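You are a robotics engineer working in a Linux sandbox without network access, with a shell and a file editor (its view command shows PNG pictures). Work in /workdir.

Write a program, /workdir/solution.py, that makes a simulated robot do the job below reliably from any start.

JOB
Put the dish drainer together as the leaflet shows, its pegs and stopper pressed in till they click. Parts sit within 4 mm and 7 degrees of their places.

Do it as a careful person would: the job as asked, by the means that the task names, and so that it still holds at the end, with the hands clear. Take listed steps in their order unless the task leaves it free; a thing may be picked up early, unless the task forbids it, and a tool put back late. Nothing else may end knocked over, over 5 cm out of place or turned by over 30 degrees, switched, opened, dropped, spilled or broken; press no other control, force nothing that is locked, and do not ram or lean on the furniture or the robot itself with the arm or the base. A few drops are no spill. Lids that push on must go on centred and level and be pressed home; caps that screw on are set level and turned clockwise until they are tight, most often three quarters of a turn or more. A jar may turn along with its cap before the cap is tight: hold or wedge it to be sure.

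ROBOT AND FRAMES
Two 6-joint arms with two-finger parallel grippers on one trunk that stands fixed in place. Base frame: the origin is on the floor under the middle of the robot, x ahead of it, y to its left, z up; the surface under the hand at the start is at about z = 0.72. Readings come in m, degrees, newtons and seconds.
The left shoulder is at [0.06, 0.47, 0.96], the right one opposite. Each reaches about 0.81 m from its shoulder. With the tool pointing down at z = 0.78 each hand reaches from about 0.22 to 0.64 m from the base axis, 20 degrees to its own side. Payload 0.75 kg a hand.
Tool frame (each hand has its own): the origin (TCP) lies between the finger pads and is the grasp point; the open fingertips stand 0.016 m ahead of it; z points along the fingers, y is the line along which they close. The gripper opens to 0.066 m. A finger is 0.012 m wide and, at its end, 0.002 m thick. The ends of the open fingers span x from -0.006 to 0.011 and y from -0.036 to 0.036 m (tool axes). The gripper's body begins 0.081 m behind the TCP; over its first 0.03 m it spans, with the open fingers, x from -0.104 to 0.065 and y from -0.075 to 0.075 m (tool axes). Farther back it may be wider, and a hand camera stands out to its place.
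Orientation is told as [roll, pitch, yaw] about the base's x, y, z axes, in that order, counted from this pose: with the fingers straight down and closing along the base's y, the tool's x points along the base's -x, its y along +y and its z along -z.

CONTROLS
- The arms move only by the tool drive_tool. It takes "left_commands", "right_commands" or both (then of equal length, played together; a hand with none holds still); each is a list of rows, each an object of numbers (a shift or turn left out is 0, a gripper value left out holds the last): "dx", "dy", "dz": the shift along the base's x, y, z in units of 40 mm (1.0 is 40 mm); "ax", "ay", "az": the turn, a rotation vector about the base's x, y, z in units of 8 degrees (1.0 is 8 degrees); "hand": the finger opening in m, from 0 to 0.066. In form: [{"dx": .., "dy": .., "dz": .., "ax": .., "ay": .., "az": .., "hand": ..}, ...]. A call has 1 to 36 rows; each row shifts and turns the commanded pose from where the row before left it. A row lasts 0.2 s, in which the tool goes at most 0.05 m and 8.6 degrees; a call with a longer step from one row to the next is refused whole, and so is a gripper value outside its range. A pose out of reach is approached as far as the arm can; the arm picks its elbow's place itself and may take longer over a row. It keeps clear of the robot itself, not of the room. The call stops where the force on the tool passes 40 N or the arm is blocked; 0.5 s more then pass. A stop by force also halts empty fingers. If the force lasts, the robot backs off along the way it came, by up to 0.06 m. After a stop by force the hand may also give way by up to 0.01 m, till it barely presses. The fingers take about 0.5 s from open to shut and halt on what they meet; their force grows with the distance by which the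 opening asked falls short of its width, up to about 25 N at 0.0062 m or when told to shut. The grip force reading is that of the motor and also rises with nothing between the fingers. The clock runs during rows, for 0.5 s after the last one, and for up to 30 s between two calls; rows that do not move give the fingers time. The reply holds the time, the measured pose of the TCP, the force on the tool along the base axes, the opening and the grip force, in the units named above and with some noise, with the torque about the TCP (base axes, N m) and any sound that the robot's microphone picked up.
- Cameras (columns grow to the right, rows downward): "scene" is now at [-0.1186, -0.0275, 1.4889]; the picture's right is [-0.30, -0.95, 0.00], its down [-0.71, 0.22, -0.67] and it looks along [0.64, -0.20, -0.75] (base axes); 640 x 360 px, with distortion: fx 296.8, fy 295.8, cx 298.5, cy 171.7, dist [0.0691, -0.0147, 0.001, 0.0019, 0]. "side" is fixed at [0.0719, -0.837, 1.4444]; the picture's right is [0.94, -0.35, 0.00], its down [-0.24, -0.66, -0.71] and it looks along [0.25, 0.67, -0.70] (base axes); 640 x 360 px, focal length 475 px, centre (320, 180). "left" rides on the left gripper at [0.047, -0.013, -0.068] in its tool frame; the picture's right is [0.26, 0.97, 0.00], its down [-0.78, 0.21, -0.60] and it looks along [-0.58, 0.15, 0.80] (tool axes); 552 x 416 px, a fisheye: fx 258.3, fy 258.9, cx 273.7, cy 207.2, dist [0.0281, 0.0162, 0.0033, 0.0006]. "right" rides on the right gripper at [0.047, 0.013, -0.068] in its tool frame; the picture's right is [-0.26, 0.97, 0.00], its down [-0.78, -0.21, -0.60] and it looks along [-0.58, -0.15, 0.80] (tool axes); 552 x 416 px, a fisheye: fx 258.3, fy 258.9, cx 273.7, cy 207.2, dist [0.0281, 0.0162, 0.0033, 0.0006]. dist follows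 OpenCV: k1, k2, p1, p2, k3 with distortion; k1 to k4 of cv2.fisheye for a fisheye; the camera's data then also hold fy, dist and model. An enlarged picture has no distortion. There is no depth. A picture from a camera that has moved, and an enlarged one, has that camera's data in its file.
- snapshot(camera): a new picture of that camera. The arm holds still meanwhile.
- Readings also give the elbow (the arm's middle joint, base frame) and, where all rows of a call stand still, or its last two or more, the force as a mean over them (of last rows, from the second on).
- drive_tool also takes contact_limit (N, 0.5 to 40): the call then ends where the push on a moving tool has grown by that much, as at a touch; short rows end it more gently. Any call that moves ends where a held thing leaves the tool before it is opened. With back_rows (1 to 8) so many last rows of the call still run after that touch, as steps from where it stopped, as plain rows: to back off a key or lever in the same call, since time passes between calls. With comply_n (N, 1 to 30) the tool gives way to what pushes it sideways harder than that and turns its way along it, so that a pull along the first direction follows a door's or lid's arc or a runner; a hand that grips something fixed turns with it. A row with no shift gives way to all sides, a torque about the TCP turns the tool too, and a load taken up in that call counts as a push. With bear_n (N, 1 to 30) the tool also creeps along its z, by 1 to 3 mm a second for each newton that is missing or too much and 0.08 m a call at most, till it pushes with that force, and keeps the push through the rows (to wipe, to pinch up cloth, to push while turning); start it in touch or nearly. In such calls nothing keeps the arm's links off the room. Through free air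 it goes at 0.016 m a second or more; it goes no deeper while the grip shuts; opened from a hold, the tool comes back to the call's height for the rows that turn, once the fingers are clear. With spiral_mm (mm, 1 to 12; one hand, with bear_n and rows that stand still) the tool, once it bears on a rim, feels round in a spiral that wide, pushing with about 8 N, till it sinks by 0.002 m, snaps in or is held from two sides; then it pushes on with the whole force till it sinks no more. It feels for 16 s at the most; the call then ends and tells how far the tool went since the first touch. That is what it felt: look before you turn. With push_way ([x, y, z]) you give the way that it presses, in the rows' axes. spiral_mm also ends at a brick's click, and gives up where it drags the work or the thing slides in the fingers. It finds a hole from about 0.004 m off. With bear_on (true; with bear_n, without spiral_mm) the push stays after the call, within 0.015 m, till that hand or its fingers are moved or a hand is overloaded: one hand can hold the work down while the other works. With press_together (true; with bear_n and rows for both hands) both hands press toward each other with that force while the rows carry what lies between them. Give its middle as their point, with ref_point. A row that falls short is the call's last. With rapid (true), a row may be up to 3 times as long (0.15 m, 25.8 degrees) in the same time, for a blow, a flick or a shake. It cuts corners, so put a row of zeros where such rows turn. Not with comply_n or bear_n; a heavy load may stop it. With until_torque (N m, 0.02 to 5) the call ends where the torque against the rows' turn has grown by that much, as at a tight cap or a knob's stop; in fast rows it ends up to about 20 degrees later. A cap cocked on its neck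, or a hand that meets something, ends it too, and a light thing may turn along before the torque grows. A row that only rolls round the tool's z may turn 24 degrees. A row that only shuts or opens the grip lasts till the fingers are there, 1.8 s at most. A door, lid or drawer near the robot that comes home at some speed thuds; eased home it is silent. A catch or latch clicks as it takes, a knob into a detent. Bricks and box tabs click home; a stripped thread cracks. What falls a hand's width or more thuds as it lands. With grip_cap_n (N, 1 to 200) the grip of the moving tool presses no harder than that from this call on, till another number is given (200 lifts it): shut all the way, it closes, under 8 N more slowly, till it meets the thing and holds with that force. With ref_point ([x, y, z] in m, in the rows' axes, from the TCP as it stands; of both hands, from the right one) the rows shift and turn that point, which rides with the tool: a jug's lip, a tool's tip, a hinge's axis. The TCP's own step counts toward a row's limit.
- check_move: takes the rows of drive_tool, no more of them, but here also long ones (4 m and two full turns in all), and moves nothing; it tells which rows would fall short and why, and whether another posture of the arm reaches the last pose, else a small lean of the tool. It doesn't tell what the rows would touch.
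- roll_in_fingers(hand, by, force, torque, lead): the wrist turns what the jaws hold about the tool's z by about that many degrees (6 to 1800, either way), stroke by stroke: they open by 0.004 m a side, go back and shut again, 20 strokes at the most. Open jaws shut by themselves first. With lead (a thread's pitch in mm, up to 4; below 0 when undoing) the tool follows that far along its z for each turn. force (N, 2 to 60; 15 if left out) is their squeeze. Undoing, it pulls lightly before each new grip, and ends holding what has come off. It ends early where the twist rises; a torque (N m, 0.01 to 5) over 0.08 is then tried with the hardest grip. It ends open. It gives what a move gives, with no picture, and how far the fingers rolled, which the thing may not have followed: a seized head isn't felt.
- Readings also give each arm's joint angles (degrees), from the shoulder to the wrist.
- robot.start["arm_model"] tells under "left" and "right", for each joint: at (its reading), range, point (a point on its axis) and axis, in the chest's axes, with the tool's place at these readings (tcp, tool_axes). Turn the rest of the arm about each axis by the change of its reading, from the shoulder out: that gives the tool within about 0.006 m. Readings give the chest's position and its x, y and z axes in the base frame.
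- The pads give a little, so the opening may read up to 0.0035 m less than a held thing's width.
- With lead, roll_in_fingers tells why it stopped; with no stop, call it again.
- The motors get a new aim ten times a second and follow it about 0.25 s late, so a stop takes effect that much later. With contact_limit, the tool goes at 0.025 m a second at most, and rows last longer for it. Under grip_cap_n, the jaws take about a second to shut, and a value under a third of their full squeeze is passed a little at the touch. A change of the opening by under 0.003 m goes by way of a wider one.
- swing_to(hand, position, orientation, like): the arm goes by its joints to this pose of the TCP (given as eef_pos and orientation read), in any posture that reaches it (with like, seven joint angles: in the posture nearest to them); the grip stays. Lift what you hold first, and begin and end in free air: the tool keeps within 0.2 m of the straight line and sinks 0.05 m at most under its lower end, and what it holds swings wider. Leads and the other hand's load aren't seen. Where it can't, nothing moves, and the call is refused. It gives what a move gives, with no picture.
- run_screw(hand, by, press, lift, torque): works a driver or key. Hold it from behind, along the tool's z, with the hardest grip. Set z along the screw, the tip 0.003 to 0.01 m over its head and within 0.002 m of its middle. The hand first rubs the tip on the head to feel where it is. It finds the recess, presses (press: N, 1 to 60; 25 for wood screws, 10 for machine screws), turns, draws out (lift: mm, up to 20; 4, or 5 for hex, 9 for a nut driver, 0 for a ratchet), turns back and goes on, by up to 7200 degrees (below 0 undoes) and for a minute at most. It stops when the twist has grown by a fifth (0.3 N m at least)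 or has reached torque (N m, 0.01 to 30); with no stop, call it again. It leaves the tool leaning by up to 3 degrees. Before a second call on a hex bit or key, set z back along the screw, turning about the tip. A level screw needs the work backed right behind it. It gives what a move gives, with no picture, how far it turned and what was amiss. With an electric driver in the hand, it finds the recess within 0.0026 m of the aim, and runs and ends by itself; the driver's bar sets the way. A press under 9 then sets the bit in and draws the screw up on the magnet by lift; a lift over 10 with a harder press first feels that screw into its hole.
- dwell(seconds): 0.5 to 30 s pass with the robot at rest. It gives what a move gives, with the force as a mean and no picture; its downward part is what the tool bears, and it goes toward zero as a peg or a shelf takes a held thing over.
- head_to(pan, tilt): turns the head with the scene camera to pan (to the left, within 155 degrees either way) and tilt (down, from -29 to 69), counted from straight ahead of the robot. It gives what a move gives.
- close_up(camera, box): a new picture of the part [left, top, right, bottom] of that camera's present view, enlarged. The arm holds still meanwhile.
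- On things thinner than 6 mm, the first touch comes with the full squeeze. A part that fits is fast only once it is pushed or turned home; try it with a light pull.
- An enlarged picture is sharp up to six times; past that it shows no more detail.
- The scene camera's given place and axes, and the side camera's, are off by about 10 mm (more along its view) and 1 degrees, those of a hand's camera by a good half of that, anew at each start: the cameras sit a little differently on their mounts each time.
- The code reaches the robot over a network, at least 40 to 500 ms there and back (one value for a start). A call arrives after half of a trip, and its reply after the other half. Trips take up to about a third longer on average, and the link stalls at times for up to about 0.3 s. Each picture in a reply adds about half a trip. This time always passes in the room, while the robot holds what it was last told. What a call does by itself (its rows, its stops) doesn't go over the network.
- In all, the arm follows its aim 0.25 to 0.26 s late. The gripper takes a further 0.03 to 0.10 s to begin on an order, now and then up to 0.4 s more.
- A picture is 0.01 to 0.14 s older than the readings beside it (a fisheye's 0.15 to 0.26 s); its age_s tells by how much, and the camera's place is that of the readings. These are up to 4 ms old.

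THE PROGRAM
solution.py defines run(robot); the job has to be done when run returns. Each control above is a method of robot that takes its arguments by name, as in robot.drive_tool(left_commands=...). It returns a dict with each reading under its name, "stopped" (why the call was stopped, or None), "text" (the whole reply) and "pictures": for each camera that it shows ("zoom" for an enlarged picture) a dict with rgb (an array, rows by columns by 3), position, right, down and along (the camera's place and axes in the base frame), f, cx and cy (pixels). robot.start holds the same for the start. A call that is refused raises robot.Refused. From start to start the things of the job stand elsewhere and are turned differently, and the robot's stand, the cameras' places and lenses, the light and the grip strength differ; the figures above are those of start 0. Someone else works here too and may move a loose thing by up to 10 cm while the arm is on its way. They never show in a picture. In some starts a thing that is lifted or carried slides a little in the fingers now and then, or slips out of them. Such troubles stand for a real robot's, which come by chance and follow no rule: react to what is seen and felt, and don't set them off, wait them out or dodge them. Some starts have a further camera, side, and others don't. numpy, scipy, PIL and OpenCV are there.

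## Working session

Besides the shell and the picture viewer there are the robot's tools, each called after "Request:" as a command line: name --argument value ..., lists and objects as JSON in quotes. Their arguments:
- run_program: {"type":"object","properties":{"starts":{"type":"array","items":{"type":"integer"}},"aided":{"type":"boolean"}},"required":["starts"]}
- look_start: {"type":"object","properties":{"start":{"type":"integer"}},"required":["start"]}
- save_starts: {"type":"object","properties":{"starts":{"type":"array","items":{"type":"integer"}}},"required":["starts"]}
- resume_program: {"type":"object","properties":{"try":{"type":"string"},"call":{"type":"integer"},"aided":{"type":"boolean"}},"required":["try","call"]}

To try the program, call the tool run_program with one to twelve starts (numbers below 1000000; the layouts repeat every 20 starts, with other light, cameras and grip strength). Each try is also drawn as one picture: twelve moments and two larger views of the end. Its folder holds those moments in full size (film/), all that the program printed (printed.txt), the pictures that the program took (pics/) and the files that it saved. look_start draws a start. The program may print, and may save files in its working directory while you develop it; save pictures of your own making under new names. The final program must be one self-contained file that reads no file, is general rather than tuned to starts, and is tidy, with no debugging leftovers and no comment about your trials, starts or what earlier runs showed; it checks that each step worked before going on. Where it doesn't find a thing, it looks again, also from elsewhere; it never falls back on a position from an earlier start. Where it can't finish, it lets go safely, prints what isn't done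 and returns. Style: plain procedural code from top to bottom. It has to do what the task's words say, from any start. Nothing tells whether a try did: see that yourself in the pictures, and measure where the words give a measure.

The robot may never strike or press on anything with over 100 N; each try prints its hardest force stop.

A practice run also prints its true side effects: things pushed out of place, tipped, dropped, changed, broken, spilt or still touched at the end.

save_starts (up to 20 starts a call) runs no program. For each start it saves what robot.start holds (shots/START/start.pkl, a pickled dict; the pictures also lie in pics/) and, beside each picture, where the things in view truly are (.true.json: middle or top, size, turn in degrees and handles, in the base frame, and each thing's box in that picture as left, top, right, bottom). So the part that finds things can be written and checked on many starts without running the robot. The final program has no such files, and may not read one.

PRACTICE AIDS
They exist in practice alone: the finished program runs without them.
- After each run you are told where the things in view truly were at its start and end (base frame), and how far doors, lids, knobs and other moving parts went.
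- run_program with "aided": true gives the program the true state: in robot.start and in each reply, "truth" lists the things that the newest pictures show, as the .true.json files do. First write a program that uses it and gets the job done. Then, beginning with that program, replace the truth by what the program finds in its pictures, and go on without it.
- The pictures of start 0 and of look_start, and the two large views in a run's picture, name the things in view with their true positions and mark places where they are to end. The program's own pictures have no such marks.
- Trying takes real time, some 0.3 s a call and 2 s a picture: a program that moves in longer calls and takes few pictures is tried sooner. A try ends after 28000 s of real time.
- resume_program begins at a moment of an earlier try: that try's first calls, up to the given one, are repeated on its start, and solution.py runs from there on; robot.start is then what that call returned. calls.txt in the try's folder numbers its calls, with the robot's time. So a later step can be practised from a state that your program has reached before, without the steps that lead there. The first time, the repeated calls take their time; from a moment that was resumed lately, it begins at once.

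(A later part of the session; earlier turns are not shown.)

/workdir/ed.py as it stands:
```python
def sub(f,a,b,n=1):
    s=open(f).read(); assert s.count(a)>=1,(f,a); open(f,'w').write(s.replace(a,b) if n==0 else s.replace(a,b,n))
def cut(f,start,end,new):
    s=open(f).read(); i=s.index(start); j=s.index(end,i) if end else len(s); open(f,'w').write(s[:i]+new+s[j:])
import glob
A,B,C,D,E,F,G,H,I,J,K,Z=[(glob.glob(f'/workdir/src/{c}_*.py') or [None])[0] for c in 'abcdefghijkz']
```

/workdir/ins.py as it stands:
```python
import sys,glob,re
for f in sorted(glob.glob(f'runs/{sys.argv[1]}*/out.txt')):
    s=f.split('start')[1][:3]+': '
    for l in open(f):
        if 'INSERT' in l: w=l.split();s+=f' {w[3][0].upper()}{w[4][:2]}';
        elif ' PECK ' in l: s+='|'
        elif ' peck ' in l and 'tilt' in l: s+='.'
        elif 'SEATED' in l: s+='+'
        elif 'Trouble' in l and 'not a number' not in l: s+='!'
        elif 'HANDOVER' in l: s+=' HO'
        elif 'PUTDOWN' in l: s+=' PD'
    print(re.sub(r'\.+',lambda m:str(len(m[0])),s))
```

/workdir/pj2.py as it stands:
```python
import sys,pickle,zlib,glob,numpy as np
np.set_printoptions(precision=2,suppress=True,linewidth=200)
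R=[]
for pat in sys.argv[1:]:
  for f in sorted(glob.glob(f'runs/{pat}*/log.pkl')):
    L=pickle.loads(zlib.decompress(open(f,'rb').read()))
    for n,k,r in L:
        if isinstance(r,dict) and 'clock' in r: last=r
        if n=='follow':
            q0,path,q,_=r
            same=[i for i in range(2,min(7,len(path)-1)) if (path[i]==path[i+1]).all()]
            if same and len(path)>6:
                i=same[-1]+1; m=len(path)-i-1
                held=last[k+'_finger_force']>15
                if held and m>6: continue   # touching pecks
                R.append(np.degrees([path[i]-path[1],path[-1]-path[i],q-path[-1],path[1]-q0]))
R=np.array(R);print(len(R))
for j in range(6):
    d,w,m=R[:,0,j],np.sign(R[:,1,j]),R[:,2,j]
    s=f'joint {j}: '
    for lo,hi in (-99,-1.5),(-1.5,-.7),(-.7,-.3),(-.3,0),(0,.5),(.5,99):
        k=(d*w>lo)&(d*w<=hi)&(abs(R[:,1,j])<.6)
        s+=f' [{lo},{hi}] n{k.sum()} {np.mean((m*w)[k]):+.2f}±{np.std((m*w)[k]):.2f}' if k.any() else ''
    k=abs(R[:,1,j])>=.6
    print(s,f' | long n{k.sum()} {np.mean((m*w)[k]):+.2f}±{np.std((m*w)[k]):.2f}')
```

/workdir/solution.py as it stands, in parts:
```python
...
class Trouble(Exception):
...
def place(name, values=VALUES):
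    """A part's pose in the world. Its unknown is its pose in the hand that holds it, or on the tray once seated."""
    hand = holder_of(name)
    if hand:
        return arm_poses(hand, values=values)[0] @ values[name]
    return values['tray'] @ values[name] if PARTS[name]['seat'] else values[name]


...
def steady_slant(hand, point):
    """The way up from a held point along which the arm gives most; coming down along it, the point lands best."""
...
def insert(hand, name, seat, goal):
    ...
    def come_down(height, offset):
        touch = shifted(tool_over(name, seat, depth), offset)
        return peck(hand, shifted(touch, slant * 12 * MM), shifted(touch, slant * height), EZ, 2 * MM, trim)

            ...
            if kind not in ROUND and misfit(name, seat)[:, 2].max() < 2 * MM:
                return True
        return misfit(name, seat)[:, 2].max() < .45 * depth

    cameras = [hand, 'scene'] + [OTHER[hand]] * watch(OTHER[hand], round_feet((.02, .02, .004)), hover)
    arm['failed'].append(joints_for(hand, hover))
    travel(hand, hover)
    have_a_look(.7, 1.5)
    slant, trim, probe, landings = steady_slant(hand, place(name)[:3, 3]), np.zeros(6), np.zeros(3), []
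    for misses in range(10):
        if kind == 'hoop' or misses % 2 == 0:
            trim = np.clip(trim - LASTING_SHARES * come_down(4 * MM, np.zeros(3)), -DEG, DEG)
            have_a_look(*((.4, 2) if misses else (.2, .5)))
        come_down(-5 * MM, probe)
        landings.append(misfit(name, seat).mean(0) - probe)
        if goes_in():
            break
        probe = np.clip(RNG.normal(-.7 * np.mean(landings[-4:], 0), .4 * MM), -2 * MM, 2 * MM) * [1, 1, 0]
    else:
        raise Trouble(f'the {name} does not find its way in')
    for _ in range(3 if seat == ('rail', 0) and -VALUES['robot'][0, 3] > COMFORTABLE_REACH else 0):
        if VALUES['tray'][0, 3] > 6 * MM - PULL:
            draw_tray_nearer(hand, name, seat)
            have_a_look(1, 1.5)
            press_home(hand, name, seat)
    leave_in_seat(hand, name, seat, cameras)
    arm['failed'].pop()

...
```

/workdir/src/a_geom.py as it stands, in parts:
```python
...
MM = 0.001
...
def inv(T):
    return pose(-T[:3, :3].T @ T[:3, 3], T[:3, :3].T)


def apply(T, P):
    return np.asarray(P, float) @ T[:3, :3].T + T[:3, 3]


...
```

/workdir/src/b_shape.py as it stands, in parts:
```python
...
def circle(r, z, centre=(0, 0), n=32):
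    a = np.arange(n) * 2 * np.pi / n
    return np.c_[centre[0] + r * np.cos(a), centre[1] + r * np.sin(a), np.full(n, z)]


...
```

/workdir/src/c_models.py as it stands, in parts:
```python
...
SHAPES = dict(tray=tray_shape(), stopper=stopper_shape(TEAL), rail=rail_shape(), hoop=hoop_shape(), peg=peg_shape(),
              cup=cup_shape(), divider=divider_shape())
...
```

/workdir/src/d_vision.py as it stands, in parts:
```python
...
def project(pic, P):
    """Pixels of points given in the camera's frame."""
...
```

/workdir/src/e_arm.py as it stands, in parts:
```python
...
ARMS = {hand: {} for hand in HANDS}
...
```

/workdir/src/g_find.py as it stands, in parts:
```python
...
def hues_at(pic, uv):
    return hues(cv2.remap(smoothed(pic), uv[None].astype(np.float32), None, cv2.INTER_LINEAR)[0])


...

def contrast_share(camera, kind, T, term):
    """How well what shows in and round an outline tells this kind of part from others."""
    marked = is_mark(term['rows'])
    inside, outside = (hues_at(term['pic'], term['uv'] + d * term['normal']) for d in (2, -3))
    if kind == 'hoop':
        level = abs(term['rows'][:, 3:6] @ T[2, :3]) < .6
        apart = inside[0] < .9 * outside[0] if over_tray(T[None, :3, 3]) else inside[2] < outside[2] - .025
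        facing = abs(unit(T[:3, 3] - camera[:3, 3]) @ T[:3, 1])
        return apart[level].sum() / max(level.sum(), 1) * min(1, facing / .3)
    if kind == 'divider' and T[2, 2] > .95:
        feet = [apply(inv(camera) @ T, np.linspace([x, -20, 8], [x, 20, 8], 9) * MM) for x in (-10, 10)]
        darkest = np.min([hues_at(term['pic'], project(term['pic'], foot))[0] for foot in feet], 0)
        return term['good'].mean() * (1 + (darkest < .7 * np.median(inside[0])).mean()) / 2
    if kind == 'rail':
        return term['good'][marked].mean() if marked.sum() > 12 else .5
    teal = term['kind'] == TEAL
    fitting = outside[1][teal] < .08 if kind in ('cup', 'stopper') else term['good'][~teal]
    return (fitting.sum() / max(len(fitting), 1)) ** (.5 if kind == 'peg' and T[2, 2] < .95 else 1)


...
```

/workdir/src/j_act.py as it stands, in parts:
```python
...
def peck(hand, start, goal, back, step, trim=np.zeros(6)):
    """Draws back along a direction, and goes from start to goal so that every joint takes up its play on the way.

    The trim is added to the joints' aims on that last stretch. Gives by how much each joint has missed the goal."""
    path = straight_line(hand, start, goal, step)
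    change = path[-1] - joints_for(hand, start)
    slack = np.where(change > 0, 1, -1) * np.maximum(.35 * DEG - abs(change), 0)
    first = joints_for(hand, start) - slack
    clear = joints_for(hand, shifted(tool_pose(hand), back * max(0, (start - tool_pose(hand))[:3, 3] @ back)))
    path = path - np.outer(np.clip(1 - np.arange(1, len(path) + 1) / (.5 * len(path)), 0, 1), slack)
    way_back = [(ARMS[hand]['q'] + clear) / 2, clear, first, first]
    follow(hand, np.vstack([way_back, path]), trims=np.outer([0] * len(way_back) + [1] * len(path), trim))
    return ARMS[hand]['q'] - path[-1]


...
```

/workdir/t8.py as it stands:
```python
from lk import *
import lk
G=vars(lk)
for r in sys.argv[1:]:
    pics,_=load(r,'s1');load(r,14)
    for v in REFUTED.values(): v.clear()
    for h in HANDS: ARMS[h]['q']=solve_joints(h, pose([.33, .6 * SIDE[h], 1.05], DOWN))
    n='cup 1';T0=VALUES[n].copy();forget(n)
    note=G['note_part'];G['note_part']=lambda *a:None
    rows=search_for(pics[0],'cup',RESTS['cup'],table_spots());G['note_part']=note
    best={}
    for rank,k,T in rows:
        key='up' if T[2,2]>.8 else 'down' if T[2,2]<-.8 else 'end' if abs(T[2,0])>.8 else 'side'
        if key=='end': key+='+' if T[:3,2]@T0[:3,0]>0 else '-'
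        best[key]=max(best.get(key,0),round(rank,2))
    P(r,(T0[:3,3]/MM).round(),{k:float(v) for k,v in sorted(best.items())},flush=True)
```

```bash
cd /workdir && grep -n "^def circle" -A5 src/b_shape.py && python - <<'EOF'
from ed import *
sub(G,'''def contrast_share(camera, kind, T, term):''','''def closed_share(pic, camera, T):
    """How smooth a cup looks round the middle of its upper side: its walls are smooth, and its mouth is not."""
    body = SHAPES['cup']
    ring = circle(21 * MM, apply(T, body['points'])[:, 2].max(), apply(T, body['middle'])[:2], 60)
    brightness = hues_at(pic, project(pic, apply(inv(camera), ring)))[0]
    return np.mean(abs(np.diff(np.log(brightness))) < .03)


def contrast_share(camera, kind, T, term):''')
sub(G,'''    return (fitting.sum() / max(len(fitting), 1)) ** (.5 if kind == 'peg' and T[2, 2] < .95 else 1)
''','''    share = fitting.sum() / max(len(fitting), 1)
    if kind == 'cup' and T[2, 2] < .8:
        return share * closed_share(term['pic'], camera, T)
    return share ** (.5 if kind == 'peg' and T[2, 2] < .95 else 1)
''')
sub(J,'''    way_back = [(ARMS[hand]['q'] + clear) / 2, clear, first, first]
''','''    way_back = [(ARMS[hand]['q'] + clear) / 2, *(first + (clear - first) * s for s in (1, .55, .15, .03, 0, 0))]
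''')
EOF
ls -d runs/026_* runs/032_* | xargs -n1 basename | xargs -P2 -n7 python t8.py
```

```text
19:def circle(r, z, centre=(0, 0), n=32):
20-    a = np.arange(n) * 2 * np.pi / n
21-    return np.c_[centre[0] + r * np.cos(a), centre[1] + r * np.sin(a), np.full(n, z)]
22-
23-
24-def lathe(profile, centre=(0, 0), n=32):
026_start410 [ -14. -416.   -1.] {'down': 0.69, 'end+': 0.53, 'end-': 0.73, 'side': 0.43, 'up': 0.93}
026_start400 [  -7. -424.   -1.] {'down': 0.67, 'end+': 0.54, 'end-': 0.65, 'side': 0.44, 'up': 0.86}
026_start412 [ 184. -304.   -9.] {'down': 0.55, 'end+': 0.52, 'end-': 0.55, 'side': 0.44, 'up': 0.79}
026_start401 [  33. -259.    1.] {'down': 0.68, 'end+': 0.65, 'end-': 0.62, 'side': 0.55, 'up': 0.94}
026_start416 [ -16. -431.   -7.] {'down': 0.68, 'end+': 0.64, 'end-': 0.59, 'side': 0.52, 'up': 0.91}
026_start402 [-117. -333.    1.] {'down': 0.7, 'end+': 0.56, 'end-': 0.62, 'side': 0.37, 'up': 0.94}
026_start418 [ -98. -432.   -1.] {'down': 0.7, 'end+': 0.66, 'end-': 0.63, 'side': 0.52, 'up': 0.85}
026_start403 [  94. -435.   -1.] {'down': 0.58, 'end+': 0.47, 'end-': 0.56, 'side': 0.39, 'up': 0.69}
026_start419 [ 163. -372.   -9.] {'down': 0.78, 'end+': 0.69, 'end-': 0.72, 'side': 0.65, 'up': 0.9}
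026_start407 [-106. -373.    0.] {'down': 0.52, 'end+': 0.41, 'end-': 0.48, 'side': 0.41, 'up': 0.8}
032_start704 [-123. -421.   -2.] {'down': 0.6, 'end+': 0.45, 'end-': 0.55, 'side': 0.39, 'up': 0.9}
026_start408 [-145. -339.   -0.] {'down': 0.65, 'end+': 0.61, 'end-': 0.53, 'side': 0.37, 'up': 0.96}
032_start712 [ 185. -304.   -9.] {'down': 0.69, 'end+': 0.55, 'end-': 0.63, 'side': 0.45, 'up': 0.82}
026_start409 [  61. -235.    0.] {'down': 0.65, 'end+': 0.64, 'end-': 0.55, 'side': 0.44, 'up': 0.89}
```

```bash
cd /workdir && python - <<'EOF'
from ed import *
sub(J,'''    slant, trim, probe, landings = steady_slant(hand, place(name)[:3, 3]), np.zeros(6), np.zeros(3), []
''','''    slant, trim, probe, dip, landings = steady_slant(hand, place(name)[:3, 3]), np.zeros(6), np.zeros(3), 5 * MM, []
''')
sub(J,'''        come_down(-5 * MM, probe)
''','''        come_down(-dip, probe)
''')
sub(J,'''-2 * MM, 2 * MM) * [1, 1, 0]
    else:''','''-2 * MM, 2 * MM) * [1, 1, 0]
        dip = min(dip + max(0, landings[-1][2] - depth - MM) / 2, 10 * MM)
    else:''')
EOF
cat src/*.py > solution.py; awk 'length>120' src/[a-k]_*.py; (timeout 400 python dry.py 4 & timeout 400 python dry.py 0; wait)
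```

```text
0 True 215 calls 241 pics 775 s; cpu 13 {} 
4 True 232 calls 256 pics 858 s; cpu 37 {'HANDOVER': 2} 
```

Request:
run_program --starts '[804,812,814,803,824,832,809,810,802,818,807,808]'

```text
start 804: the program ran to its end; ended at 1143 s after 605 calls; force stops 0; side effects: none; picture: runs/033_start804/film.png
truly, at the start (base frame, m): bamboo rail middle [0.373, 0.347, 0.742], turned 92.0 degrees; bamboo rail middle [0.37, -0.065, 0.742], turned -92.0 degrees; plate hoop middle [0.452, 0.35, 0.779], turned -90.0 degrees; plate hoop middle [0.49, 0.35, 0.779], turned -90.0 degrees; plate hoop middle [0.528, 0.35, 0.779], turned -90.0 degrees; plate hoop middle [0.566, 0.35, 0.779], turned -90.0 degrees; plate hoop middle [0.604, 0.35, 0.779], turned -90.0 degrees; plate hoop middle [0.642, 0.35, 0.779], turned -90.0 degrees; cutlery cup middle [0.413, -0.359, 0.773], turned 61.0 degrees; cup divider middle [0.485, -0.175, 0.786], turned -90.0 degrees; glass peg middle [0.62, -0.275, 0.792], turned -90.0 degrees; glass peg middle [0.56, -0.275, 0.792], turned -90.0 degrees; glass peg middle [0.5, -0.275, 0.792], turned -90.0 degrees; drain stopper middle [0.308, -0.213, 0.734], turned -162.0 degrees; oak work board middle [0.495, 0.07, 0.735], turned -90.0 degrees; drainer base middle [0.535, 0.07, 0.742], turned -90.0 degrees
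truly, at the end (base frame, m): bamboo rail middle [0.458, 0.109, 0.747], turned 90.0 degrees; bamboo rail middle [0.558, 0.109, 0.747], turned -90.0 degrees; plate hoop middle [0.508, 0.124, 0.784], turned 0.0 degrees; plate hoop middle [0.507, 0.09, 0.784], turned 0.0 degrees; plate hoop middle [0.508, 0.057, 0.784], turned 0.0 degrees; plate hoop middle [0.508, 0.022, 0.784], turned 0.0 degrees; plate hoop middle [0.507, 0.159, 0.784], turned 0.0 degrees; plate hoop middle [0.508, 0.197, 0.784], turned -180.0 degrees; cutlery cup middle [0.572, -0.046, 0.782], turned -90.0 degrees; cup divider middle [0.573, -0.045, 0.795], turned -89.0 degrees; glass peg middle [0.614, 0.03, 0.797], turned -119.0 degrees; glass peg middle [0.613, 0.11, 0.797], turned -65.0 degrees; glass peg middle [0.613, 0.19, 0.797], turned 111.0 degrees; drain stopper middle [0.466, -0.046, 0.751], turned -102.0 degrees
[605 1140s] The dish drainer is put together.
[605 1140s] cpu 89

start 812: the program ran to its end; ended at 1573 s after 721 calls; force stops 0; side effects: none; picture: runs/033_start812/film.png
truly, at the start (base frame, m): bamboo rail middle [0.383, 0.138, 0.742], turned -99.0 degrees; bamboo rail middle [0.396, -0.268, 0.742], turned 78.0 degrees; plate hoop middle [0.502, 0.3, 0.779], turned -90.0 degrees; plate hoop middle [0.54, 0.3, 0.779], turned -90.0 degrees; plate hoop middle [0.578, 0.3, 0.779], turned -90.0 degrees; plate hoop middle [0.616, 0.3, 0.779], turned -90.0 degrees; plate hoop middle [0.654, 0.3, 0.779], turned -90.0 degrees; plate hoop middle [0.692, 0.3, 0.779], turned -90.0 degrees; cutlery cup middle [0.768, -0.284, 0.767], turned 43.0 degrees; cup divider middle [0.535, -0.225, 0.786], turned -90.0 degrees; glass peg middle [0.67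, -0.325, 0.792], turned -90.0 degrees; glass peg middle [0.61, -0.325, 0.792], turned -90.0 degrees; glass peg middle [0.55, -0.325, 0.792], turned -90.0 degrees; drain stopper middle [0.695, -0.391, 0.736], turned 105.0 degrees; oak work board middle [0.545, 0.02, 0.735], turned -90.0 degrees; drainer base middle [0.585, 0.02, 0.742], turned -90.0 degrees
truly, at the end (base frame, m): bamboo rail middle [0.469, 0.071, 0.747], turned -89.0 degrees; bamboo rail middle [0.569, 0.073, 0.747], turned -89.0 degrees; plate hoop middle [0.52, -0.011, 0.784], turned 1.0 degrees; plate hoop middle [0.52, 0.054, 0.784], turned 1.0 degrees; plate hoop middle [0.52, 0.024, 0.784], turned 1.0 degrees; plate hoop middle [0.519, 0.089, 0.784], turned -179.0 degrees; plate hoop middle [0.517, 0.123, 0.784], turned -179.0 degrees; plate hoop middle [0.517, 0.157, 0.784], turned -179.0 degrees; cutlery cup middle [0.587, -0.083, 0.782], turned 92.0 degrees; cup divider middle [0.587, -0.083, 0.795], turned -88.0 degrees; glass peg middle [0.627, -0.006, 0.797], turned -89.0 degrees; glass peg middle [0.624, 0.154, 0.797], turned 17.0 degrees; glass peg middle [0.625, 0.074, 0.798], turned 30.0 degrees; drain stopper middle [0.48, -0.085, 0.751], turned 153.0 degrees
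[721 1567s] The dish drainer is put together.
[721 1567s] cpu 120

start 814: the program ran to its end; ended at 1295 s after 638 calls; force stops 0; side effects: none; picture: runs/033_start814/film.png
truly, at the start (base frame, m): bamboo rail middle [0.42, 0.105, 0.742], turned -87.0 degrees; bamboo rail middle [0.361, -0.274, 0.732], turned -93.0 degrees; plate hoop middle [0.502, 0.25, 0.779], turned -90.0 degrees; plate hoop middle [0.54, 0.25, 0.779], turned -90.0 degrees; plate hoop middle [0.578, 0.25, 0.779], turned -90.0 degrees; plate hoop middle [0.616, 0.25, 0.779], turned -90.0 degrees; plate hoop middle [0.654, 0.25, 0.779], turned -90.0 degrees; plate hoop middle [0.692, 0.25, 0.779], turned -90.0 degrees; cutlery cup middle [0.574, -0.473, 0.767], turned -125.0 degrees; cup divider middle [0.535, -0.275, 0.786], turned -90.0 degrees; glass peg middle [0.67, -0.375, 0.792], turned -90.0 degrees; glass peg middle [0.61, -0.375, 0.792], turned -90.0 degrees; glass peg middle [0.55, -0.375, 0.792], turned -90.0 degrees; drain stopper middle [0.495, -0.369, 0.744], turned -105.0 degrees; oak work board middle [0.545, -0.03, 0.735], turned -90.0 degrees; drainer base middle [0.585, -0.03, 0.742], turned -90.0 degrees
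truly, at the end (base frame, m): bamboo rail middle [0.47, 0.027, 0.747], turned -90.0 degrees; bamboo rail middle [0.569, 0.027, 0.747], turned -90.0 degrees; plate hoop middle [0.52, -0.056, 0.784], turned 180.0 degrees; plate hoop middle [0.519, -0.026, 0.784], turned 180.0 degrees; plate hoop middle [0.52, 0.008, 0.784], turned 180.0 degrees; plate hoop middle [0.519, 0.042, 0.784], turned 180.0 degrees; plate hoop middle [0.519, 0.078, 0.784], turned 180.0 degrees; plate hoop middle [0.519, 0.114, 0.784], turned 180.0 degrees; cutlery cup middle [0.584, -0.129, 0.782], turned -90.0 degrees; cup divider middle [0.585, -0.129, 0.795], turned 90.0 degrees; glass peg middle [0.625, -0.053, 0.797], turned -94.0 degrees; glass peg middle [0.625, 0.107, 0.797], turned 14.0 degrees; glass peg middle [0.625, 0.027, 0.797], turned -86.0 degrees; drain stopper middle [0.478, -0.129, 0.751], turned -105.0 degrees
[333 670s] Trouble: the left arm was stopped: stopped in row 10 (left hand): the held thing left the tool; the commanded pose is now the measured one
[638 1289s] The dish drainer is put together.
[638 1289s] cpu 85

start 803: the program ran to its end; ended at 1216 s after 651 calls; force stops 0; side effects: none; picture: runs/033_start803/film.png
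truly, at the start (base frame, m): bamboo rail middle [0.301, 0.187, 0.732], turned 90.0 degrees; bamboo rail middle [0.397, -0.328, 0.741], turned 118.0 degrees; plate hoop middle [0.452, 0.35, 0.779], turned -90.0 degrees; plate hoop middle [0.49, 0.35, 0.779], turned -90.0 degrees; plate hoop middle [0.528, 0.35, 0.779], turned -90.0 degrees; plate hoop middle [0.566, 0.35, 0.779], turned -90.0 degrees; plate hoop middle [0.604, 0.35, 0.779], turned -90.0 degrees; plate hoop middle [0.642, 0.35, 0.779], turned -90.0 degrees; cutlery cup middle [0.632, -0.371, 0.773], turned 48.0 degrees; cup divider middle [0.485, -0.175, 0.786], turned -90.0 degrees; glass peg middle [0.62, -0.275, 0.792], turned -90.0 degrees; glass peg middle [0.56, -0.275, 0.792], turned -90.0 degrees; glass peg middle [0.5, -0.275, 0.792], turned -90.0 degrees; drain stopper middle [0.524, -0.229, 0.744], turned -12.0 degrees; oak work board middle [0.495, 0.07, 0.735], turned -90.0 degrees; drainer base middle [0.535, 0.07, 0.742], turned -90.0 degrees
truly, at the end (base frame, m): bamboo rail middle [0.457, 0.109, 0.747], turned 90.0 degrees; bamboo rail middle [0.557, 0.11, 0.747], turned -90.0 degrees; plate hoop middle [0.507, 0.09, 0.784], turned 0.0 degrees; plate hoop middle [0.506, 0.124, 0.784], turned 0.0 degrees; plate hoop middle [0.507, 0.025, 0.784], turned 0.0 degrees; plate hoop middle [0.508, 0.061, 0.784], turned 0.0 degrees; plate hoop middle [0.506, 0.161, 0.784], turned 0.0 degrees; plate hoop middle [0.507, 0.193, 0.784], turned -180.0 degrees; cutlery cup middle [0.571, -0.047, 0.782], turned 90.0 degrees; cup divider middle [0.571, -0.046, 0.795], turned -90.0 degrees; glass peg middle [0.613, 0.029, 0.798], turned -48.0 degrees; glass peg middle [0.614, 0.189, 0.797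], turned 15.0 degrees; glass peg middle [0.613, 0.11, 0.798], turned -61.0 degrees; drain stopper middle [0.465, -0.046, 0.751], turned 168.0 degrees
[545 1041s] Trouble: the cup 1 is not where it was
[651 1212s] The dish drainer is put together.
[651 1212s] cpu 110

start 824: the program ran to its end; ended at 1362 s after 642 calls; force stops 0; side effects: none; picture: runs/033_start824/film.png
truly, at the start (base frame, m): bamboo rail middle [0.373, 0.347, 0.742], turned 92.0 degrees; bamboo rail middle [0.37, -0.065, 0.742], turned -92.0 degrees; plate hoop middle [0.452, 0.35, 0.779], turned -90.0 degrees; plate hoop middle [0.49, 0.35, 0.779], turned -90.0 degrees; plate hoop middle [0.528, 0.35, 0.779], turned -90.0 degrees; plate hoop middle [0.566, 0.35, 0.779], turned -90.0 degrees; plate hoop middle [0.604, 0.35, 0.779], turned -90.0 degrees; plate hoop middle [0.642, 0.35, 0.779], turned -90.0 degrees; cutlery cup middle [0.413, -0.359, 0.773], turned 61.0 degrees; cup divider middle [0.485, -0.175, 0.786], turned -90.0 degrees; glass peg middle [0.62, -0.275, 0.792], turned -90.0 degrees; glass peg middle [0.56, -0.275, 0.792], turned -90.0 degrees; glass peg middle [0.5, -0.275, 0.792], turned -90.0 degrees; drain stopper middle [0.308, -0.213, 0.734], turned -162.0 degrees; oak work board middle [0.495, 0.07, 0.735], turned -90.0 degrees; drainer base middle [0.535, 0.07, 0.742], turned -90.0 degrees
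truly, at the end (base frame, m): bamboo rail middle [0.457, 0.11, 0.747], turned 90.0 degrees; bamboo rail middle [0.557, 0.109, 0.747], turned -90.0 degrees; plate hoop middle [0.507, 0.127, 0.784], turned 0.0 degrees; plate hoop middle [0.507, 0.025, 0.784], turned 0.0 degrees; plate hoop middle [0.508, 0.093, 0.784], turned 0.0 degrees; plate hoop middle [0.508, 0.059, 0.784], turned 0.0 degrees; plate hoop middle [0.507, 0.161, 0.784], turned 0.0 degrees; plate hoop middle [0.507, 0.192, 0.784], turned 180.0 degrees; cutlery cup middle [0.572, -0.047, 0.782], turned -90.0 degrees; cup divider middle [0.572, -0.046, 0.795], turned -90.0 degrees; glass peg middle [0.613, 0.029, 0.797], turned -120.0 degrees; glass peg middle [0.613, 0.11, 0.797], turned -66.0 degrees; glass peg middle [0.613, 0.19, 0.797], turned -7.0 degrees; drain stopper middle [0.465, -0.046, 0.751], turned -87.0 degrees
[642 1356s] The dish drainer is put together.
[642 1356s] cpu 102

start 832: the program ran to its end; ended at 1282 s after 685 calls; force stops 0; side effects: none; picture: runs/033_start832/film.png
truly, at the start (base frame, m): bamboo rail middle [0.383, 0.138, 0.742], turned -99.0 degrees; bamboo rail middle [0.396, -0.268, 0.742], turned 78.0 degrees; plate hoop middle [0.502, 0.3, 0.779], turned -90.0 degrees; plate hoop middle [0.54, 0.3, 0.779], turned -90.0 degrees; plate hoop middle [0.578, 0.3, 0.779], turned -90.0 degrees; plate hoop middle [0.616, 0.3, 0.779], turned -90.0 degrees; plate hoop middle [0.654, 0.3, 0.779], turned -90.0 degrees; plate hoop middle [0.692, 0.3, 0.779], turned -90.0 degrees; cutlery cup middle [0.768, -0.284, 0.767], turned 43.0 degrees; cup divider middle [0.535, -0.225, 0.786], turned -90.0 degrees; glass peg middle [0.67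, -0.325, 0.792], turned -90.0 degrees; glass peg middle [0.61, -0.325, 0.792], turned -90.0 degrees; glass peg middle [0.55, -0.325, 0.792], turned -90.0 degrees; drain stopper middle [0.695, -0.391, 0.736], turned 105.0 degrees
truly, at the end (base frame, m): bamboo rail middle [0.469, 0.071, 0.747], turned 91.0 degrees; bamboo rail middle [0.569, 0.073, 0.747], turned -89.0 degrees; plate hoop middle [0.521, -0.011, 0.784], turned 1.0 degrees; plate hoop middle [0.52, 0.021, 0.784], turned 1.0 degrees; plate hoop middle [0.519, 0.089, 0.784], turned 1.0 degrees; plate hoop middle [0.52, 0.053, 0.784], turned -179.0 degrees; plate hoop middle [0.518, 0.124, 0.784], turned -179.0 degrees; plate hoop middle [0.518, 0.156, 0.784], turned -179.0 degrees; cutlery cup middle [0.588, -0.083, 0.782], turned 91.0 degrees; cup divider middle [0.588, -0.083, 0.795], turned -88.0 degrees; glass peg middle [0.627, -0.006, 0.797], turned -89.0 degrees; glass peg middle [0.624, 0.155, 0.797], turned 29.0 degrees; glass peg middle [0.625, 0.075, 0.797], turned 49.0 degrees; drain stopper middle [0.481, -0.085, 0.751], turned 140.0 degrees
[91 185s] Trouble: the left arm was stopped: stopped in row 11 (left hand): the held thing left the tool; the commanded pose is now the measured one
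[685 1278s] The dish drainer is put together.
[685 1278s] cpu 117

start 809: the program ran to its end; ended at 1042 s after 566 calls; force stops 0; side effects: none; picture: runs/033_start809/film.png
truly, at the start (base frame, m): bamboo rail middle [0.306, 0.162, 0.742], turned -114.0 degrees; bamboo rail middle [0.269, -0.087, 0.74], turned -102.0 degrees; plate hoop middle [0.402, 0.3, 0.779], turned -90.0 degrees; plate hoop middle [0.44, 0.3, 0.779], turned -90.0 degrees; plate hoop middle [0.478, 0.3, 0.779], turned -90.0 degrees; plate hoop middle [0.516, 0.3, 0.779], turned -90.0 degrees; plate hoop middle [0.554, 0.3, 0.779], turned -90.0 degrees; plate hoop middle [0.592, 0.3, 0.779], turned -90.0 degrees; cutlery cup middle [0.545, -0.215, 0.777], turned -90.0 degrees; cup divider middle [0.435, -0.225, 0.786], turned -90.0 degrees; glass peg middle [0.57, -0.325, 0.792], turned -90.0 degrees; glass peg middle [0.51, -0.325, 0.792], turned -90.0 degrees; glass peg middle [0.45, -0.325, 0.792], turned -90.0 degrees; drain stopper middle [0.355, -0.353, 0.744], turned -158.0 degrees; oak work board middle [0.445, 0.02, 0.735], turned -90.0 degrees; drainer base middle [0.485, 0.02, 0.742], turned -90.0 degrees
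truly, at the end (base frame, m): bamboo rail middle [0.407, 0.06, 0.747], turned -90.0 degrees; bamboo rail middle [0.507, 0.06, 0.747], turned -90.0 degrees; plate hoop middle [0.457, 0.008, 0.784], turned 0.0 degrees; plate hoop middle [0.458, 0.077, 0.784], turned 0.0 degrees; plate hoop middle [0.458, -0.025, 0.784], turned 0.0 degrees; plate hoop middle [0.458, 0.11, 0.784], turned 0.0 degrees; plate hoop middle [0.458, 0.144, 0.784], turned 0.0 degrees; plate hoop middle [0.457, 0.044, 0.784], turned 0.0 degrees; cutlery cup middle [0.522, -0.095, 0.782], turned -90.0 degrees; cup divider middle [0.522, -0.095, 0.795], turned -90.0 degrees; glass peg middle [0.563, 0.06, 0.798], turned -87.0 degrees; glass peg middle [0.563, 0.14, 0.797], turned -42.0 degrees; glass peg middle [0.563, -0.02, 0.797], turned -12.0 degrees; drain stopper middle [0.416, -0.096, 0.751], turned -143.0 degrees
[566 1038s] The dish drainer is put together.
[566 1038s] cpu 78

start 810: the program ran to its end; ended at 1480 s after 732 calls; force stops 0; side effects: none; picture: runs/033_start810/film.png
truly, at the start (base frame, m): bamboo rail middle [0.344, 0.1, 0.742], turned 65.0 degrees; bamboo rail middle [0.342, -0.195, 0.742], turned 91.0 degrees; plate hoop middle [0.452, 0.3, 0.779], turned -90.0 degrees; plate hoop middle [0.49, 0.3, 0.779], turned -90.0 degrees; plate hoop middle [0.528, 0.3, 0.779], turned -90.0 degrees; plate hoop middle [0.566, 0.3, 0.779], turned -90.0 degrees; plate hoop middle [0.604, 0.3, 0.779], turned -90.0 degrees; plate hoop middle [0.642, 0.3, 0.779], turned -90.0 degrees; cutlery cup middle [0.523, -0.404, 0.773], turned 72.0 degrees; cup divider middle [0.485, -0.225, 0.786], turned -90.0 degrees; glass peg middle [0.62, -0.325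, 0.792], turned -90.0 degrees; glass peg middle [0.56, -0.325, 0.792], turned -90.0 degrees; glass peg middle [0.5, -0.325, 0.792], turned -90.0 degrees; drain stopper middle [0.296, -0.337, 0.732], turned -108.0 degrees; oak work board middle [0.495, 0.02, 0.735], turned -90.0 degrees; drainer base middle [0.535, 0.02, 0.742], turned -90.0 degrees
truly, at the end (base frame, m): bamboo rail middle [0.459, 0.06, 0.747], turned 90.0 degrees; bamboo rail middle [0.559, 0.06, 0.747], turned 90.0 degrees; plate hoop middle [0.509, 0.041, 0.784], turned 0.0 degrees; plate hoop middle [0.509, 0.009, 0.784], turned 1.0 degrees; plate hoop middle [0.509, -0.025, 0.784], turned 1.0 degrees; plate hoop middle [0.509, 0.077, 0.784], turned 1.0 degrees; plate hoop middle [0.509, 0.109, 0.784], turned 0.0 degrees; plate hoop middle [0.509, 0.145, 0.784], turned 1.0 degrees; cutlery cup middle [0.574, -0.095, 0.782], turned 90.0 degrees; cup divider middle [0.574, -0.095, 0.795], turned 90.0 degrees; glass peg middle [0.615, -0.019, 0.797], turned -32.0 degrees; glass peg middle [0.614, 0.141, 0.797], turned -1.0 degrees; glass peg middle [0.615, 0.061, 0.797], turned 29.0 degrees; drain stopper middle [0.467, -0.096, 0.751], turned -33.0 degrees
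[654 1313s] Trouble: the divider 1 does not sit well
[732 1476s] The dish drainer is put together.
[732 1476s] cpu 128

start 802: the program ran to its end; ended at 1277 s after 618 calls; force stops 0; side effects: none; picture: runs/033_start802/film.png
truly, at the start (base frame, m): bamboo rail middle [0.37, 0.105, 0.742], turned -87.0 degrees; bamboo rail middle [0.37, -0.165, 0.742], turned -92.0 degrees; plate hoop middle [0.452, 0.25, 0.779], turned -90.0 degrees; plate hoop middle [0.49, 0.25, 0.779], turned -90.0 degrees; plate hoop middle [0.528, 0.25, 0.779], turned -90.0 degrees; plate hoop middle [0.566, 0.25, 0.779], turned -90.0 degrees; plate hoop middle [0.604, 0.25, 0.779], turned -90.0 degrees; plate hoop middle [0.642, 0.25, 0.779], turned -90.0 degrees; cutlery cup middle [0.418, -0.363, 0.777], turned -149.0 degrees; cup divider middle [0.485, -0.275, 0.786], turned -90.0 degrees; glass peg middle [0.62, -0.375, 0.792], turned -90.0 degrees; glass peg middle [0.56, -0.375, 0.792], turned -90.0 degrees; glass peg middle [0.5, -0.375, 0.792], turned -90.0 degrees; drain stopper middle [0.675, -0.336, 0.736], turned -41.0 degrees; oak work board middle [0.495, -0.03, 0.735], turned -90.0 degrees; drainer base middle [0.535, -0.03, 0.742], turned -90.0 degrees
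truly, at the end (base frame, m): bamboo rail middle [0.457, 0.01, 0.747], turned -90.0 degrees; bamboo rail middle [0.557, 0.01, 0.747], turned -90.0 degrees; plate hoop middle [0.507, -0.074, 0.784], turned -180.0 degrees; plate hoop middle [0.507, -0.005, 0.784], turned 0.0 degrees; plate hoop middle [0.507, -0.041, 0.784], turned 0.0 degrees; plate hoop middle [0.506, 0.026, 0.784], turned 0.0 degrees; plate hoop middle [0.507, 0.061, 0.784], turned 180.0 degrees; plate hoop middle [0.507, 0.095, 0.784], turned 180.0 degrees; cutlery cup middle [0.572, -0.146, 0.782], turned -90.0 degrees; cup divider middle [0.573, -0.145, 0.795], turned 90.0 degrees; glass peg middle [0.613, -0.07, 0.797], turned -28.0 degrees; glass peg middle [0.613, 0.091, 0.797], turned -63.0 degrees; glass peg middle [0.613, 0.01, 0.797], turned -106.0 degrees; drain stopper middle [0.466, -0.146, 0.751], turned 79.0 degrees
[618 1272s] The dish drainer is put together.
[618 1272s] cpu 123

start 818: the program ran to its end; ended at 1208 s after 605 calls; force stops 0; side effects: none; picture: runs/033_start818/film.png
truly, at the start (base frame, m): bamboo rail middle [0.331, 0.317, 0.742], turned -82.0 degrees; bamboo rail middle [0.32, -0.065, 0.742], turned -92.0 degrees; plate hoop middle [0.402, 0.35, 0.779], turned -90.0 degrees; plate hoop middle [0.44, 0.35, 0.779], turned -90.0 degrees; plate hoop middle [0.478, 0.35, 0.779], turned -90.0 degrees; plate hoop middle [0.516, 0.35, 0.779], turned -90.0 degrees; plate hoop middle [0.554, 0.35, 0.779], turned -90.0 degrees; plate hoop middle [0.592, 0.35, 0.779], turned -90.0 degrees; cutlery cup middle [0.389, -0.368, 0.773], turned 127.0 degrees; cup divider middle [0.435, -0.175, 0.786], turned -90.0 degrees; glass peg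 middle [0.57, -0.275, 0.792], turned -90.0 degrees; glass peg middle [0.51, -0.275, 0.792], turned -90.0 degrees; glass peg middle [0.45, -0.275, 0.792], turned -90.0 degrees; drain stopper middle [0.266, -0.027, 0.736], turned 29.0 degrees; oak work board middle [0.445, 0.07, 0.735], turned -90.0 degrees; drainer base middle [0.485, 0.07, 0.742], turned -90.0 degrees
truly, at the end (base frame, m): bamboo rail middle [0.408, 0.11, 0.747], turned -90.0 degrees; bamboo rail middle [0.508, 0.111, 0.747], turned -90.0 degrees; plate hoop middle [0.458, 0.058, 0.784], turned 1.0 degrees; plate hoop middle [0.458, 0.094, 0.784], turned 1.0 degrees; plate hoop middle [0.458, 0.13, 0.784], turned 1.0 degrees; plate hoop middle [0.457, 0.159, 0.784], turned 1.0 degrees; plate hoop middle [0.458, 0.025, 0.784], turned 1.0 degrees; plate hoop middle [0.458, 0.198, 0.784], turned 1.0 degrees; cutlery cup middle [0.523, -0.045, 0.782], turned -90.0 degrees; cup divider middle [0.523, -0.045, 0.795], turned 91.0 degrees; glass peg middle [0.564, 0.111, 0.798], turned 3.0 degrees; glass peg middle [0.564, 0.191, 0.797], turned -87.0 degrees; glass peg middle [0.564, 0.031, 0.797], turned -32.0 degrees; drain stopper middle [0.416, -0.045, 0.751], turned 74.0 degrees
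[605 1203s] The dish drainer is put together.
[605 1203s] cpu 101

start 807: the program ran to its end; ended at 1121 s after 638 calls; force stops 0; side effects: none; picture: runs/033_start807/film.png
truly, at the start (base frame, m): bamboo rail middle [0.32, 0.055, 0.742], turned -87.0 degrees; bamboo rail middle [0.266, -0.241, 0.739], turned -101.0 degrees; plate hoop middle [0.402, 0.2, 0.779], turned -90.0 degrees; plate hoop middle [0.44, 0.2, 0.779], turned -90.0 degrees; plate hoop middle [0.478, 0.2, 0.779], turned -90.0 degrees; plate hoop middle [0.516, 0.2, 0.779], turned -90.0 degrees; plate hoop middle [0.554, 0.2, 0.779], turned -90.0 degrees; plate hoop middle [0.592, 0.2, 0.779], turned -90.0 degrees; cutlery cup middle [0.379, -0.453, 0.777], turned -155.0 degrees; cup divider middle [0.435, -0.325, 0.786], turned -90.0 degrees; glass peg middle [0.57, -0.425, 0.792], turned -90.0 degrees; glass peg middle [0.51, -0.425, 0.792], turned -90.0 degrees; glass peg middle [0.45, -0.425, 0.792], turned -90.0 degrees; drain stopper middle [0.245, -0.438, 0.732], turned -59.0 degrees; oak work board middle [0.445, -0.08, 0.735], turned -90.0 degrees; drainer base middle [0.485, -0.08, 0.742], turned -90.0 degrees
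truly, at the end (base frame, m): bamboo rail middle [0.407, -0.041, 0.747], turned -90.0 degrees; bamboo rail middle [0.507, -0.04, 0.747], turned 90.0 degrees; plate hoop middle [0.456, -0.127, 0.784], turned -180.0 degrees; plate hoop middle [0.457, -0.092, 0.784], turned -180.0 degrees; plate hoop middle [0.456, -0.025, 0.784], turned 0.0 degrees; plate hoop middle [0.456, -0.058, 0.784], turned 1.0 degrees; plate hoop middle [0.456, 0.01, 0.784], turned -180.0 degrees; plate hoop middle [0.457, 0.042, 0.784], turned -180.0 degrees; cutlery cup middle [0.521, -0.197, 0.782], turned -90.0 degrees; cup divider middle [0.521, -0.197, 0.795], turned -90.0 degrees; glass peg middle [0.563, -0.041, 0.797], turned -77.0 degrees; glass peg middle [0.562, 0.04, 0.797], turned -63.0 degrees; glass peg middle [0.563, -0.121, 0.797], turned -73.0 degrees; drain stopper middle [0.415, -0.196, 0.751], turned 77.0 degrees
[638 1119s] The dish drainer is put together.
[638 1119s] cpu 131

start 808: the program ran to its end; ended at 1239 s after 596 calls; force stops 0; side effects: none; picture: runs/033_start808/film.png
truly, at the start (base frame, m): bamboo rail middle [0.318, -0.06, 0.742], turned 81.0 degrees; bamboo rail middle [0.392, -0.421, 0.732], turned -9.0 degrees; plate hoop middle [0.402, 0.3, 0.779], turned -90.0 degrees; plate hoop middle [0.44, 0.3, 0.779], turned -90.0 degrees; plate hoop middle [0.478, 0.3, 0.779], turned -90.0 degrees; plate hoop middle [0.516, 0.3, 0.779], turned -90.0 degrees; plate hoop middle [0.554, 0.3, 0.779], turned -90.0 degrees; plate hoop middle [0.592, 0.3, 0.779], turned -90.0 degrees; cutlery cup middle [0.339, -0.319, 0.777], turned 92.0 degrees; cup divider middle [0.435, -0.225, 0.786], turned -90.0 degrees; glass peg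 middle [0.57, -0.325, 0.792], turned -90.0 degrees; glass peg middle [0.51, -0.325, 0.792], turned -90.0 degrees; glass peg middle [0.45, -0.325, 0.792], turned -90.0 degrees; drain stopper middle [0.556, -0.383, 0.737], turned -5.0 degrees; oak work board middle [0.445, 0.02, 0.735], turned -90.0 degrees; drainer base middle [0.485, 0.02, 0.742], turned -90.0 degrees
truly, at the end (base frame, m): bamboo rail middle [0.407, 0.06, 0.747], turned 90.0 degrees; bamboo rail middle [0.507, 0.059, 0.747], turned -90.0 degrees; plate hoop middle [0.456, 0.043, 0.784], turned 0.0 degrees; plate hoop middle [0.457, 0.076, 0.784], turned 0.0 degrees; plate hoop middle [0.457, 0.109, 0.784], turned 0.0 degrees; plate hoop middle [0.457, -0.026, 0.784], turned 0.0 degrees; plate hoop middle [0.457, 0.009, 0.784], turned 0.0 degrees; plate hoop middle [0.457, 0.144, 0.784], turned 0.0 degrees; cutlery cup middle [0.522, -0.096, 0.782], turned 90.0 degrees; cup divider middle [0.522, -0.096, 0.795], turned -90.0 degrees; glass peg middle [0.563, -0.021, 0.797], turned -31.0 degrees; glass peg middle [0.563, 0.139, 0.797], turned -43.0 degrees; glass peg middle [0.563, 0.059, 0.798], turned -150.0 degrees; drain stopper middle [0.415, -0.096, 0.751], turned 114.0 degrees
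[79 178s] Trouble: the rail 1 has been moved
[596 1233s] The dish drainer is put together.
[596 1233s] cpu 82
```

```bash
cd /workdir; rm -rf src_033; cp -r src src_033; cat src/[a-k]_*.py > solution.py; python ins.py 033; python pj2.py 033
```

```text
802:  PD Rst1|+ Lra1|+ Lra1|+ Lho1|+ Lho1|+ Lho1|1|1|+ Lho1|+ Lho1|+ Lho1|+ Rpe1|+ HO Lpe1|+ Rpe1|+ Rcu1|+ Rdi1||+
803:  Rst1|+ Lra1||1||+ PD Lra1|+ Lho1|+ Lho1|+ Lho1|+ Lho1|+ Lho1|+ Lho1|+ HO Lpe1|+ HO Lpe1||1|+ Rpe1|+! Rcu1|+ Rdi1|+
804:  Rst1|+ Lra1|+ Lra1|+ Lho1|+ Lho1|+ Lho1|+ Lho1|+ Lho1|+ Lho1|+ HO Lpe1|+ HO Lpe1|+ Rpe1||+ Rcu1||+ Rdi1|+
807:  HO PD PD Rst1|+ Rra1|+ Rra1|+ Lho1|+ Lho1|+ Lho1|+ Lho1|+ Lho1|+ Lho1|+ Rpe1|+ HO Lpe1|+ Rpe1|+ Rcu1|+ Rdi1|+
808:  Rst1|+! Lra1|+ Rra1|+ Lho1|+ Lho1|+ Lho1|+ Lho1|+ Lho1|+ Lho1|+ Rpe1|+ HO Lpe1|+ Rpe1||1|+ Rcu1|+ Rdi1|+
809:  Rst1|+ Lra1|+ Lra1|+ Lho1|+ Lho1|+ Lho1|+ Lho1|+ Lho1|+ Lho1|+ Rpe1|+ HO Lpe1|+ Rpe1|+ Rcu1|+ Rdi1|+
810:  HO Lst1|+ Lra1|+ Lra1|+ Lho1|+ Lho1|+ Lho1|+ Lho1|1|+ Lho1|+ Lho1|+ HO Lpe1||1||+ HO Lpe1|+ Rpe1|+ Rcu1|+ Rdi1||1|! Rdi1||1|+
812:  Rst1|+ Lra1|+ PD Lra1|+ Lho1|+ Lho1|+ Lho1|+ Lho1|+ Lho1|1|1|+ Lho1|1|1|+ HO Lpe1|+ HO Lpe1|+ Rpe1||1||1|+ Rcu1|+ HO HO Rdi1||1|+
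814:  Rst1|+ Lra1|+ Rra1||+ Lho1|+ Lho1|+ Lho1|+ Lho1|+! Lho1|+ Lho1|+ Rpe1|+ HO Lpe1|+ Rpe1|+ Rcu1|+ Rdi1|+
818:  Rst1|+ Lra1|+ Lra1|+ Lho1|+ Lho1|+ Lho1|+ Lho1|+ Lho1|+ Lho1|1|+ HO Lpe1|+ HO Lpe1|+ Rpe1|+ Rcu1||+ Rdi1||1||1||+
824:  Rst1|+ Lra1|+ Lra1|+ Lho1|+ Lho1|+ Lho1|+ Lho1|+ Lho1|+ Lho1|+ HO Lpe1|+ HO Lpe1|+ Rpe1||1||1|+ Rcu1|+ HO HO Rdi1|+
832:  Rst1|+ Lra! Lra1|+ HO Lra1|+ Lho1|+ Lho1|+ Lho1|+ Lho1|+ Lho1|1|1|+ Lho1|+ HO Lpe1|+ HO Lpe1|+ Rpe1|+ Rcu1|+ Rdi1||1|+
429
joint 0:  [-99,-1.5] n4 +0.02±0.04 [-1.5,-0.7] n22 +0.02±0.07 [-0.7,-0.3] n142 -0.01±0.07 [-0.3,0] n87 -0.00±0.07 [0,0.5] n51 +0.01±0.08 [0.5,99] n1 +0.05±0.00  | long n122 -0.04±0.12
joint 1:  [-99,-1.5] n51 -0.02±0.20 [-1.5,-0.7] n33 -0.08±0.16 [-0.7,-0.3] n16 -0.12±0.19 [-0.3,0] n15 -0.04±0.20 [0,0.5] n31 -0.01±0.16 [0.5,99] n36 +0.09±0.17  | long n247 -0.04±0.21
joint 2:  [-99,-1.5] n2 -0.13±0.15 [-1.5,-0.7] n6 -0.07±0.21 [-0.7,-0.3] n13 -0.00±0.14 [-0.3,0] n17 -0.11±0.14 [0,0.5] n24 -0.02±0.20 [0.5,99] n2 +0.32±0.34  | long n365 -0.03±0.28
joint 3:  [-99,-1.5] n9 -0.01±0.13 [-1.5,-0.7] n31 +0.04±0.10 [-0.7,-0.3] n88 +0.01±0.12 [-0.3,0] n107 +0.01±0.12 [0,0.5] n62 +0.02±0.15 [0.5,99] n26 +0.05±0.10  | long n106 -0.01±0.24
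joint 4:  [-1.5,-0.7] n1 +0.10±0.00 [-0.7,-0.3] n5 +0.11±0.22 [-0.3,0] n4 -0.01±0.24 [0,0.5] n1 -0.05±0.00  | long n418 +0.01±0.21
joint 5:  [-99,-1.5] n10 +0.03±0.13 [-1.5,-0.7] n25 +0.11±0.18 [-0.7,-0.3] n86 +0.04±0.16 [-0.3,0] n81 +0.03±0.19 [0,0.5] n73 +0.01±0.14 [0.5,99] n18 +0.05±0.18  | long n136 +0.04±0.23
```

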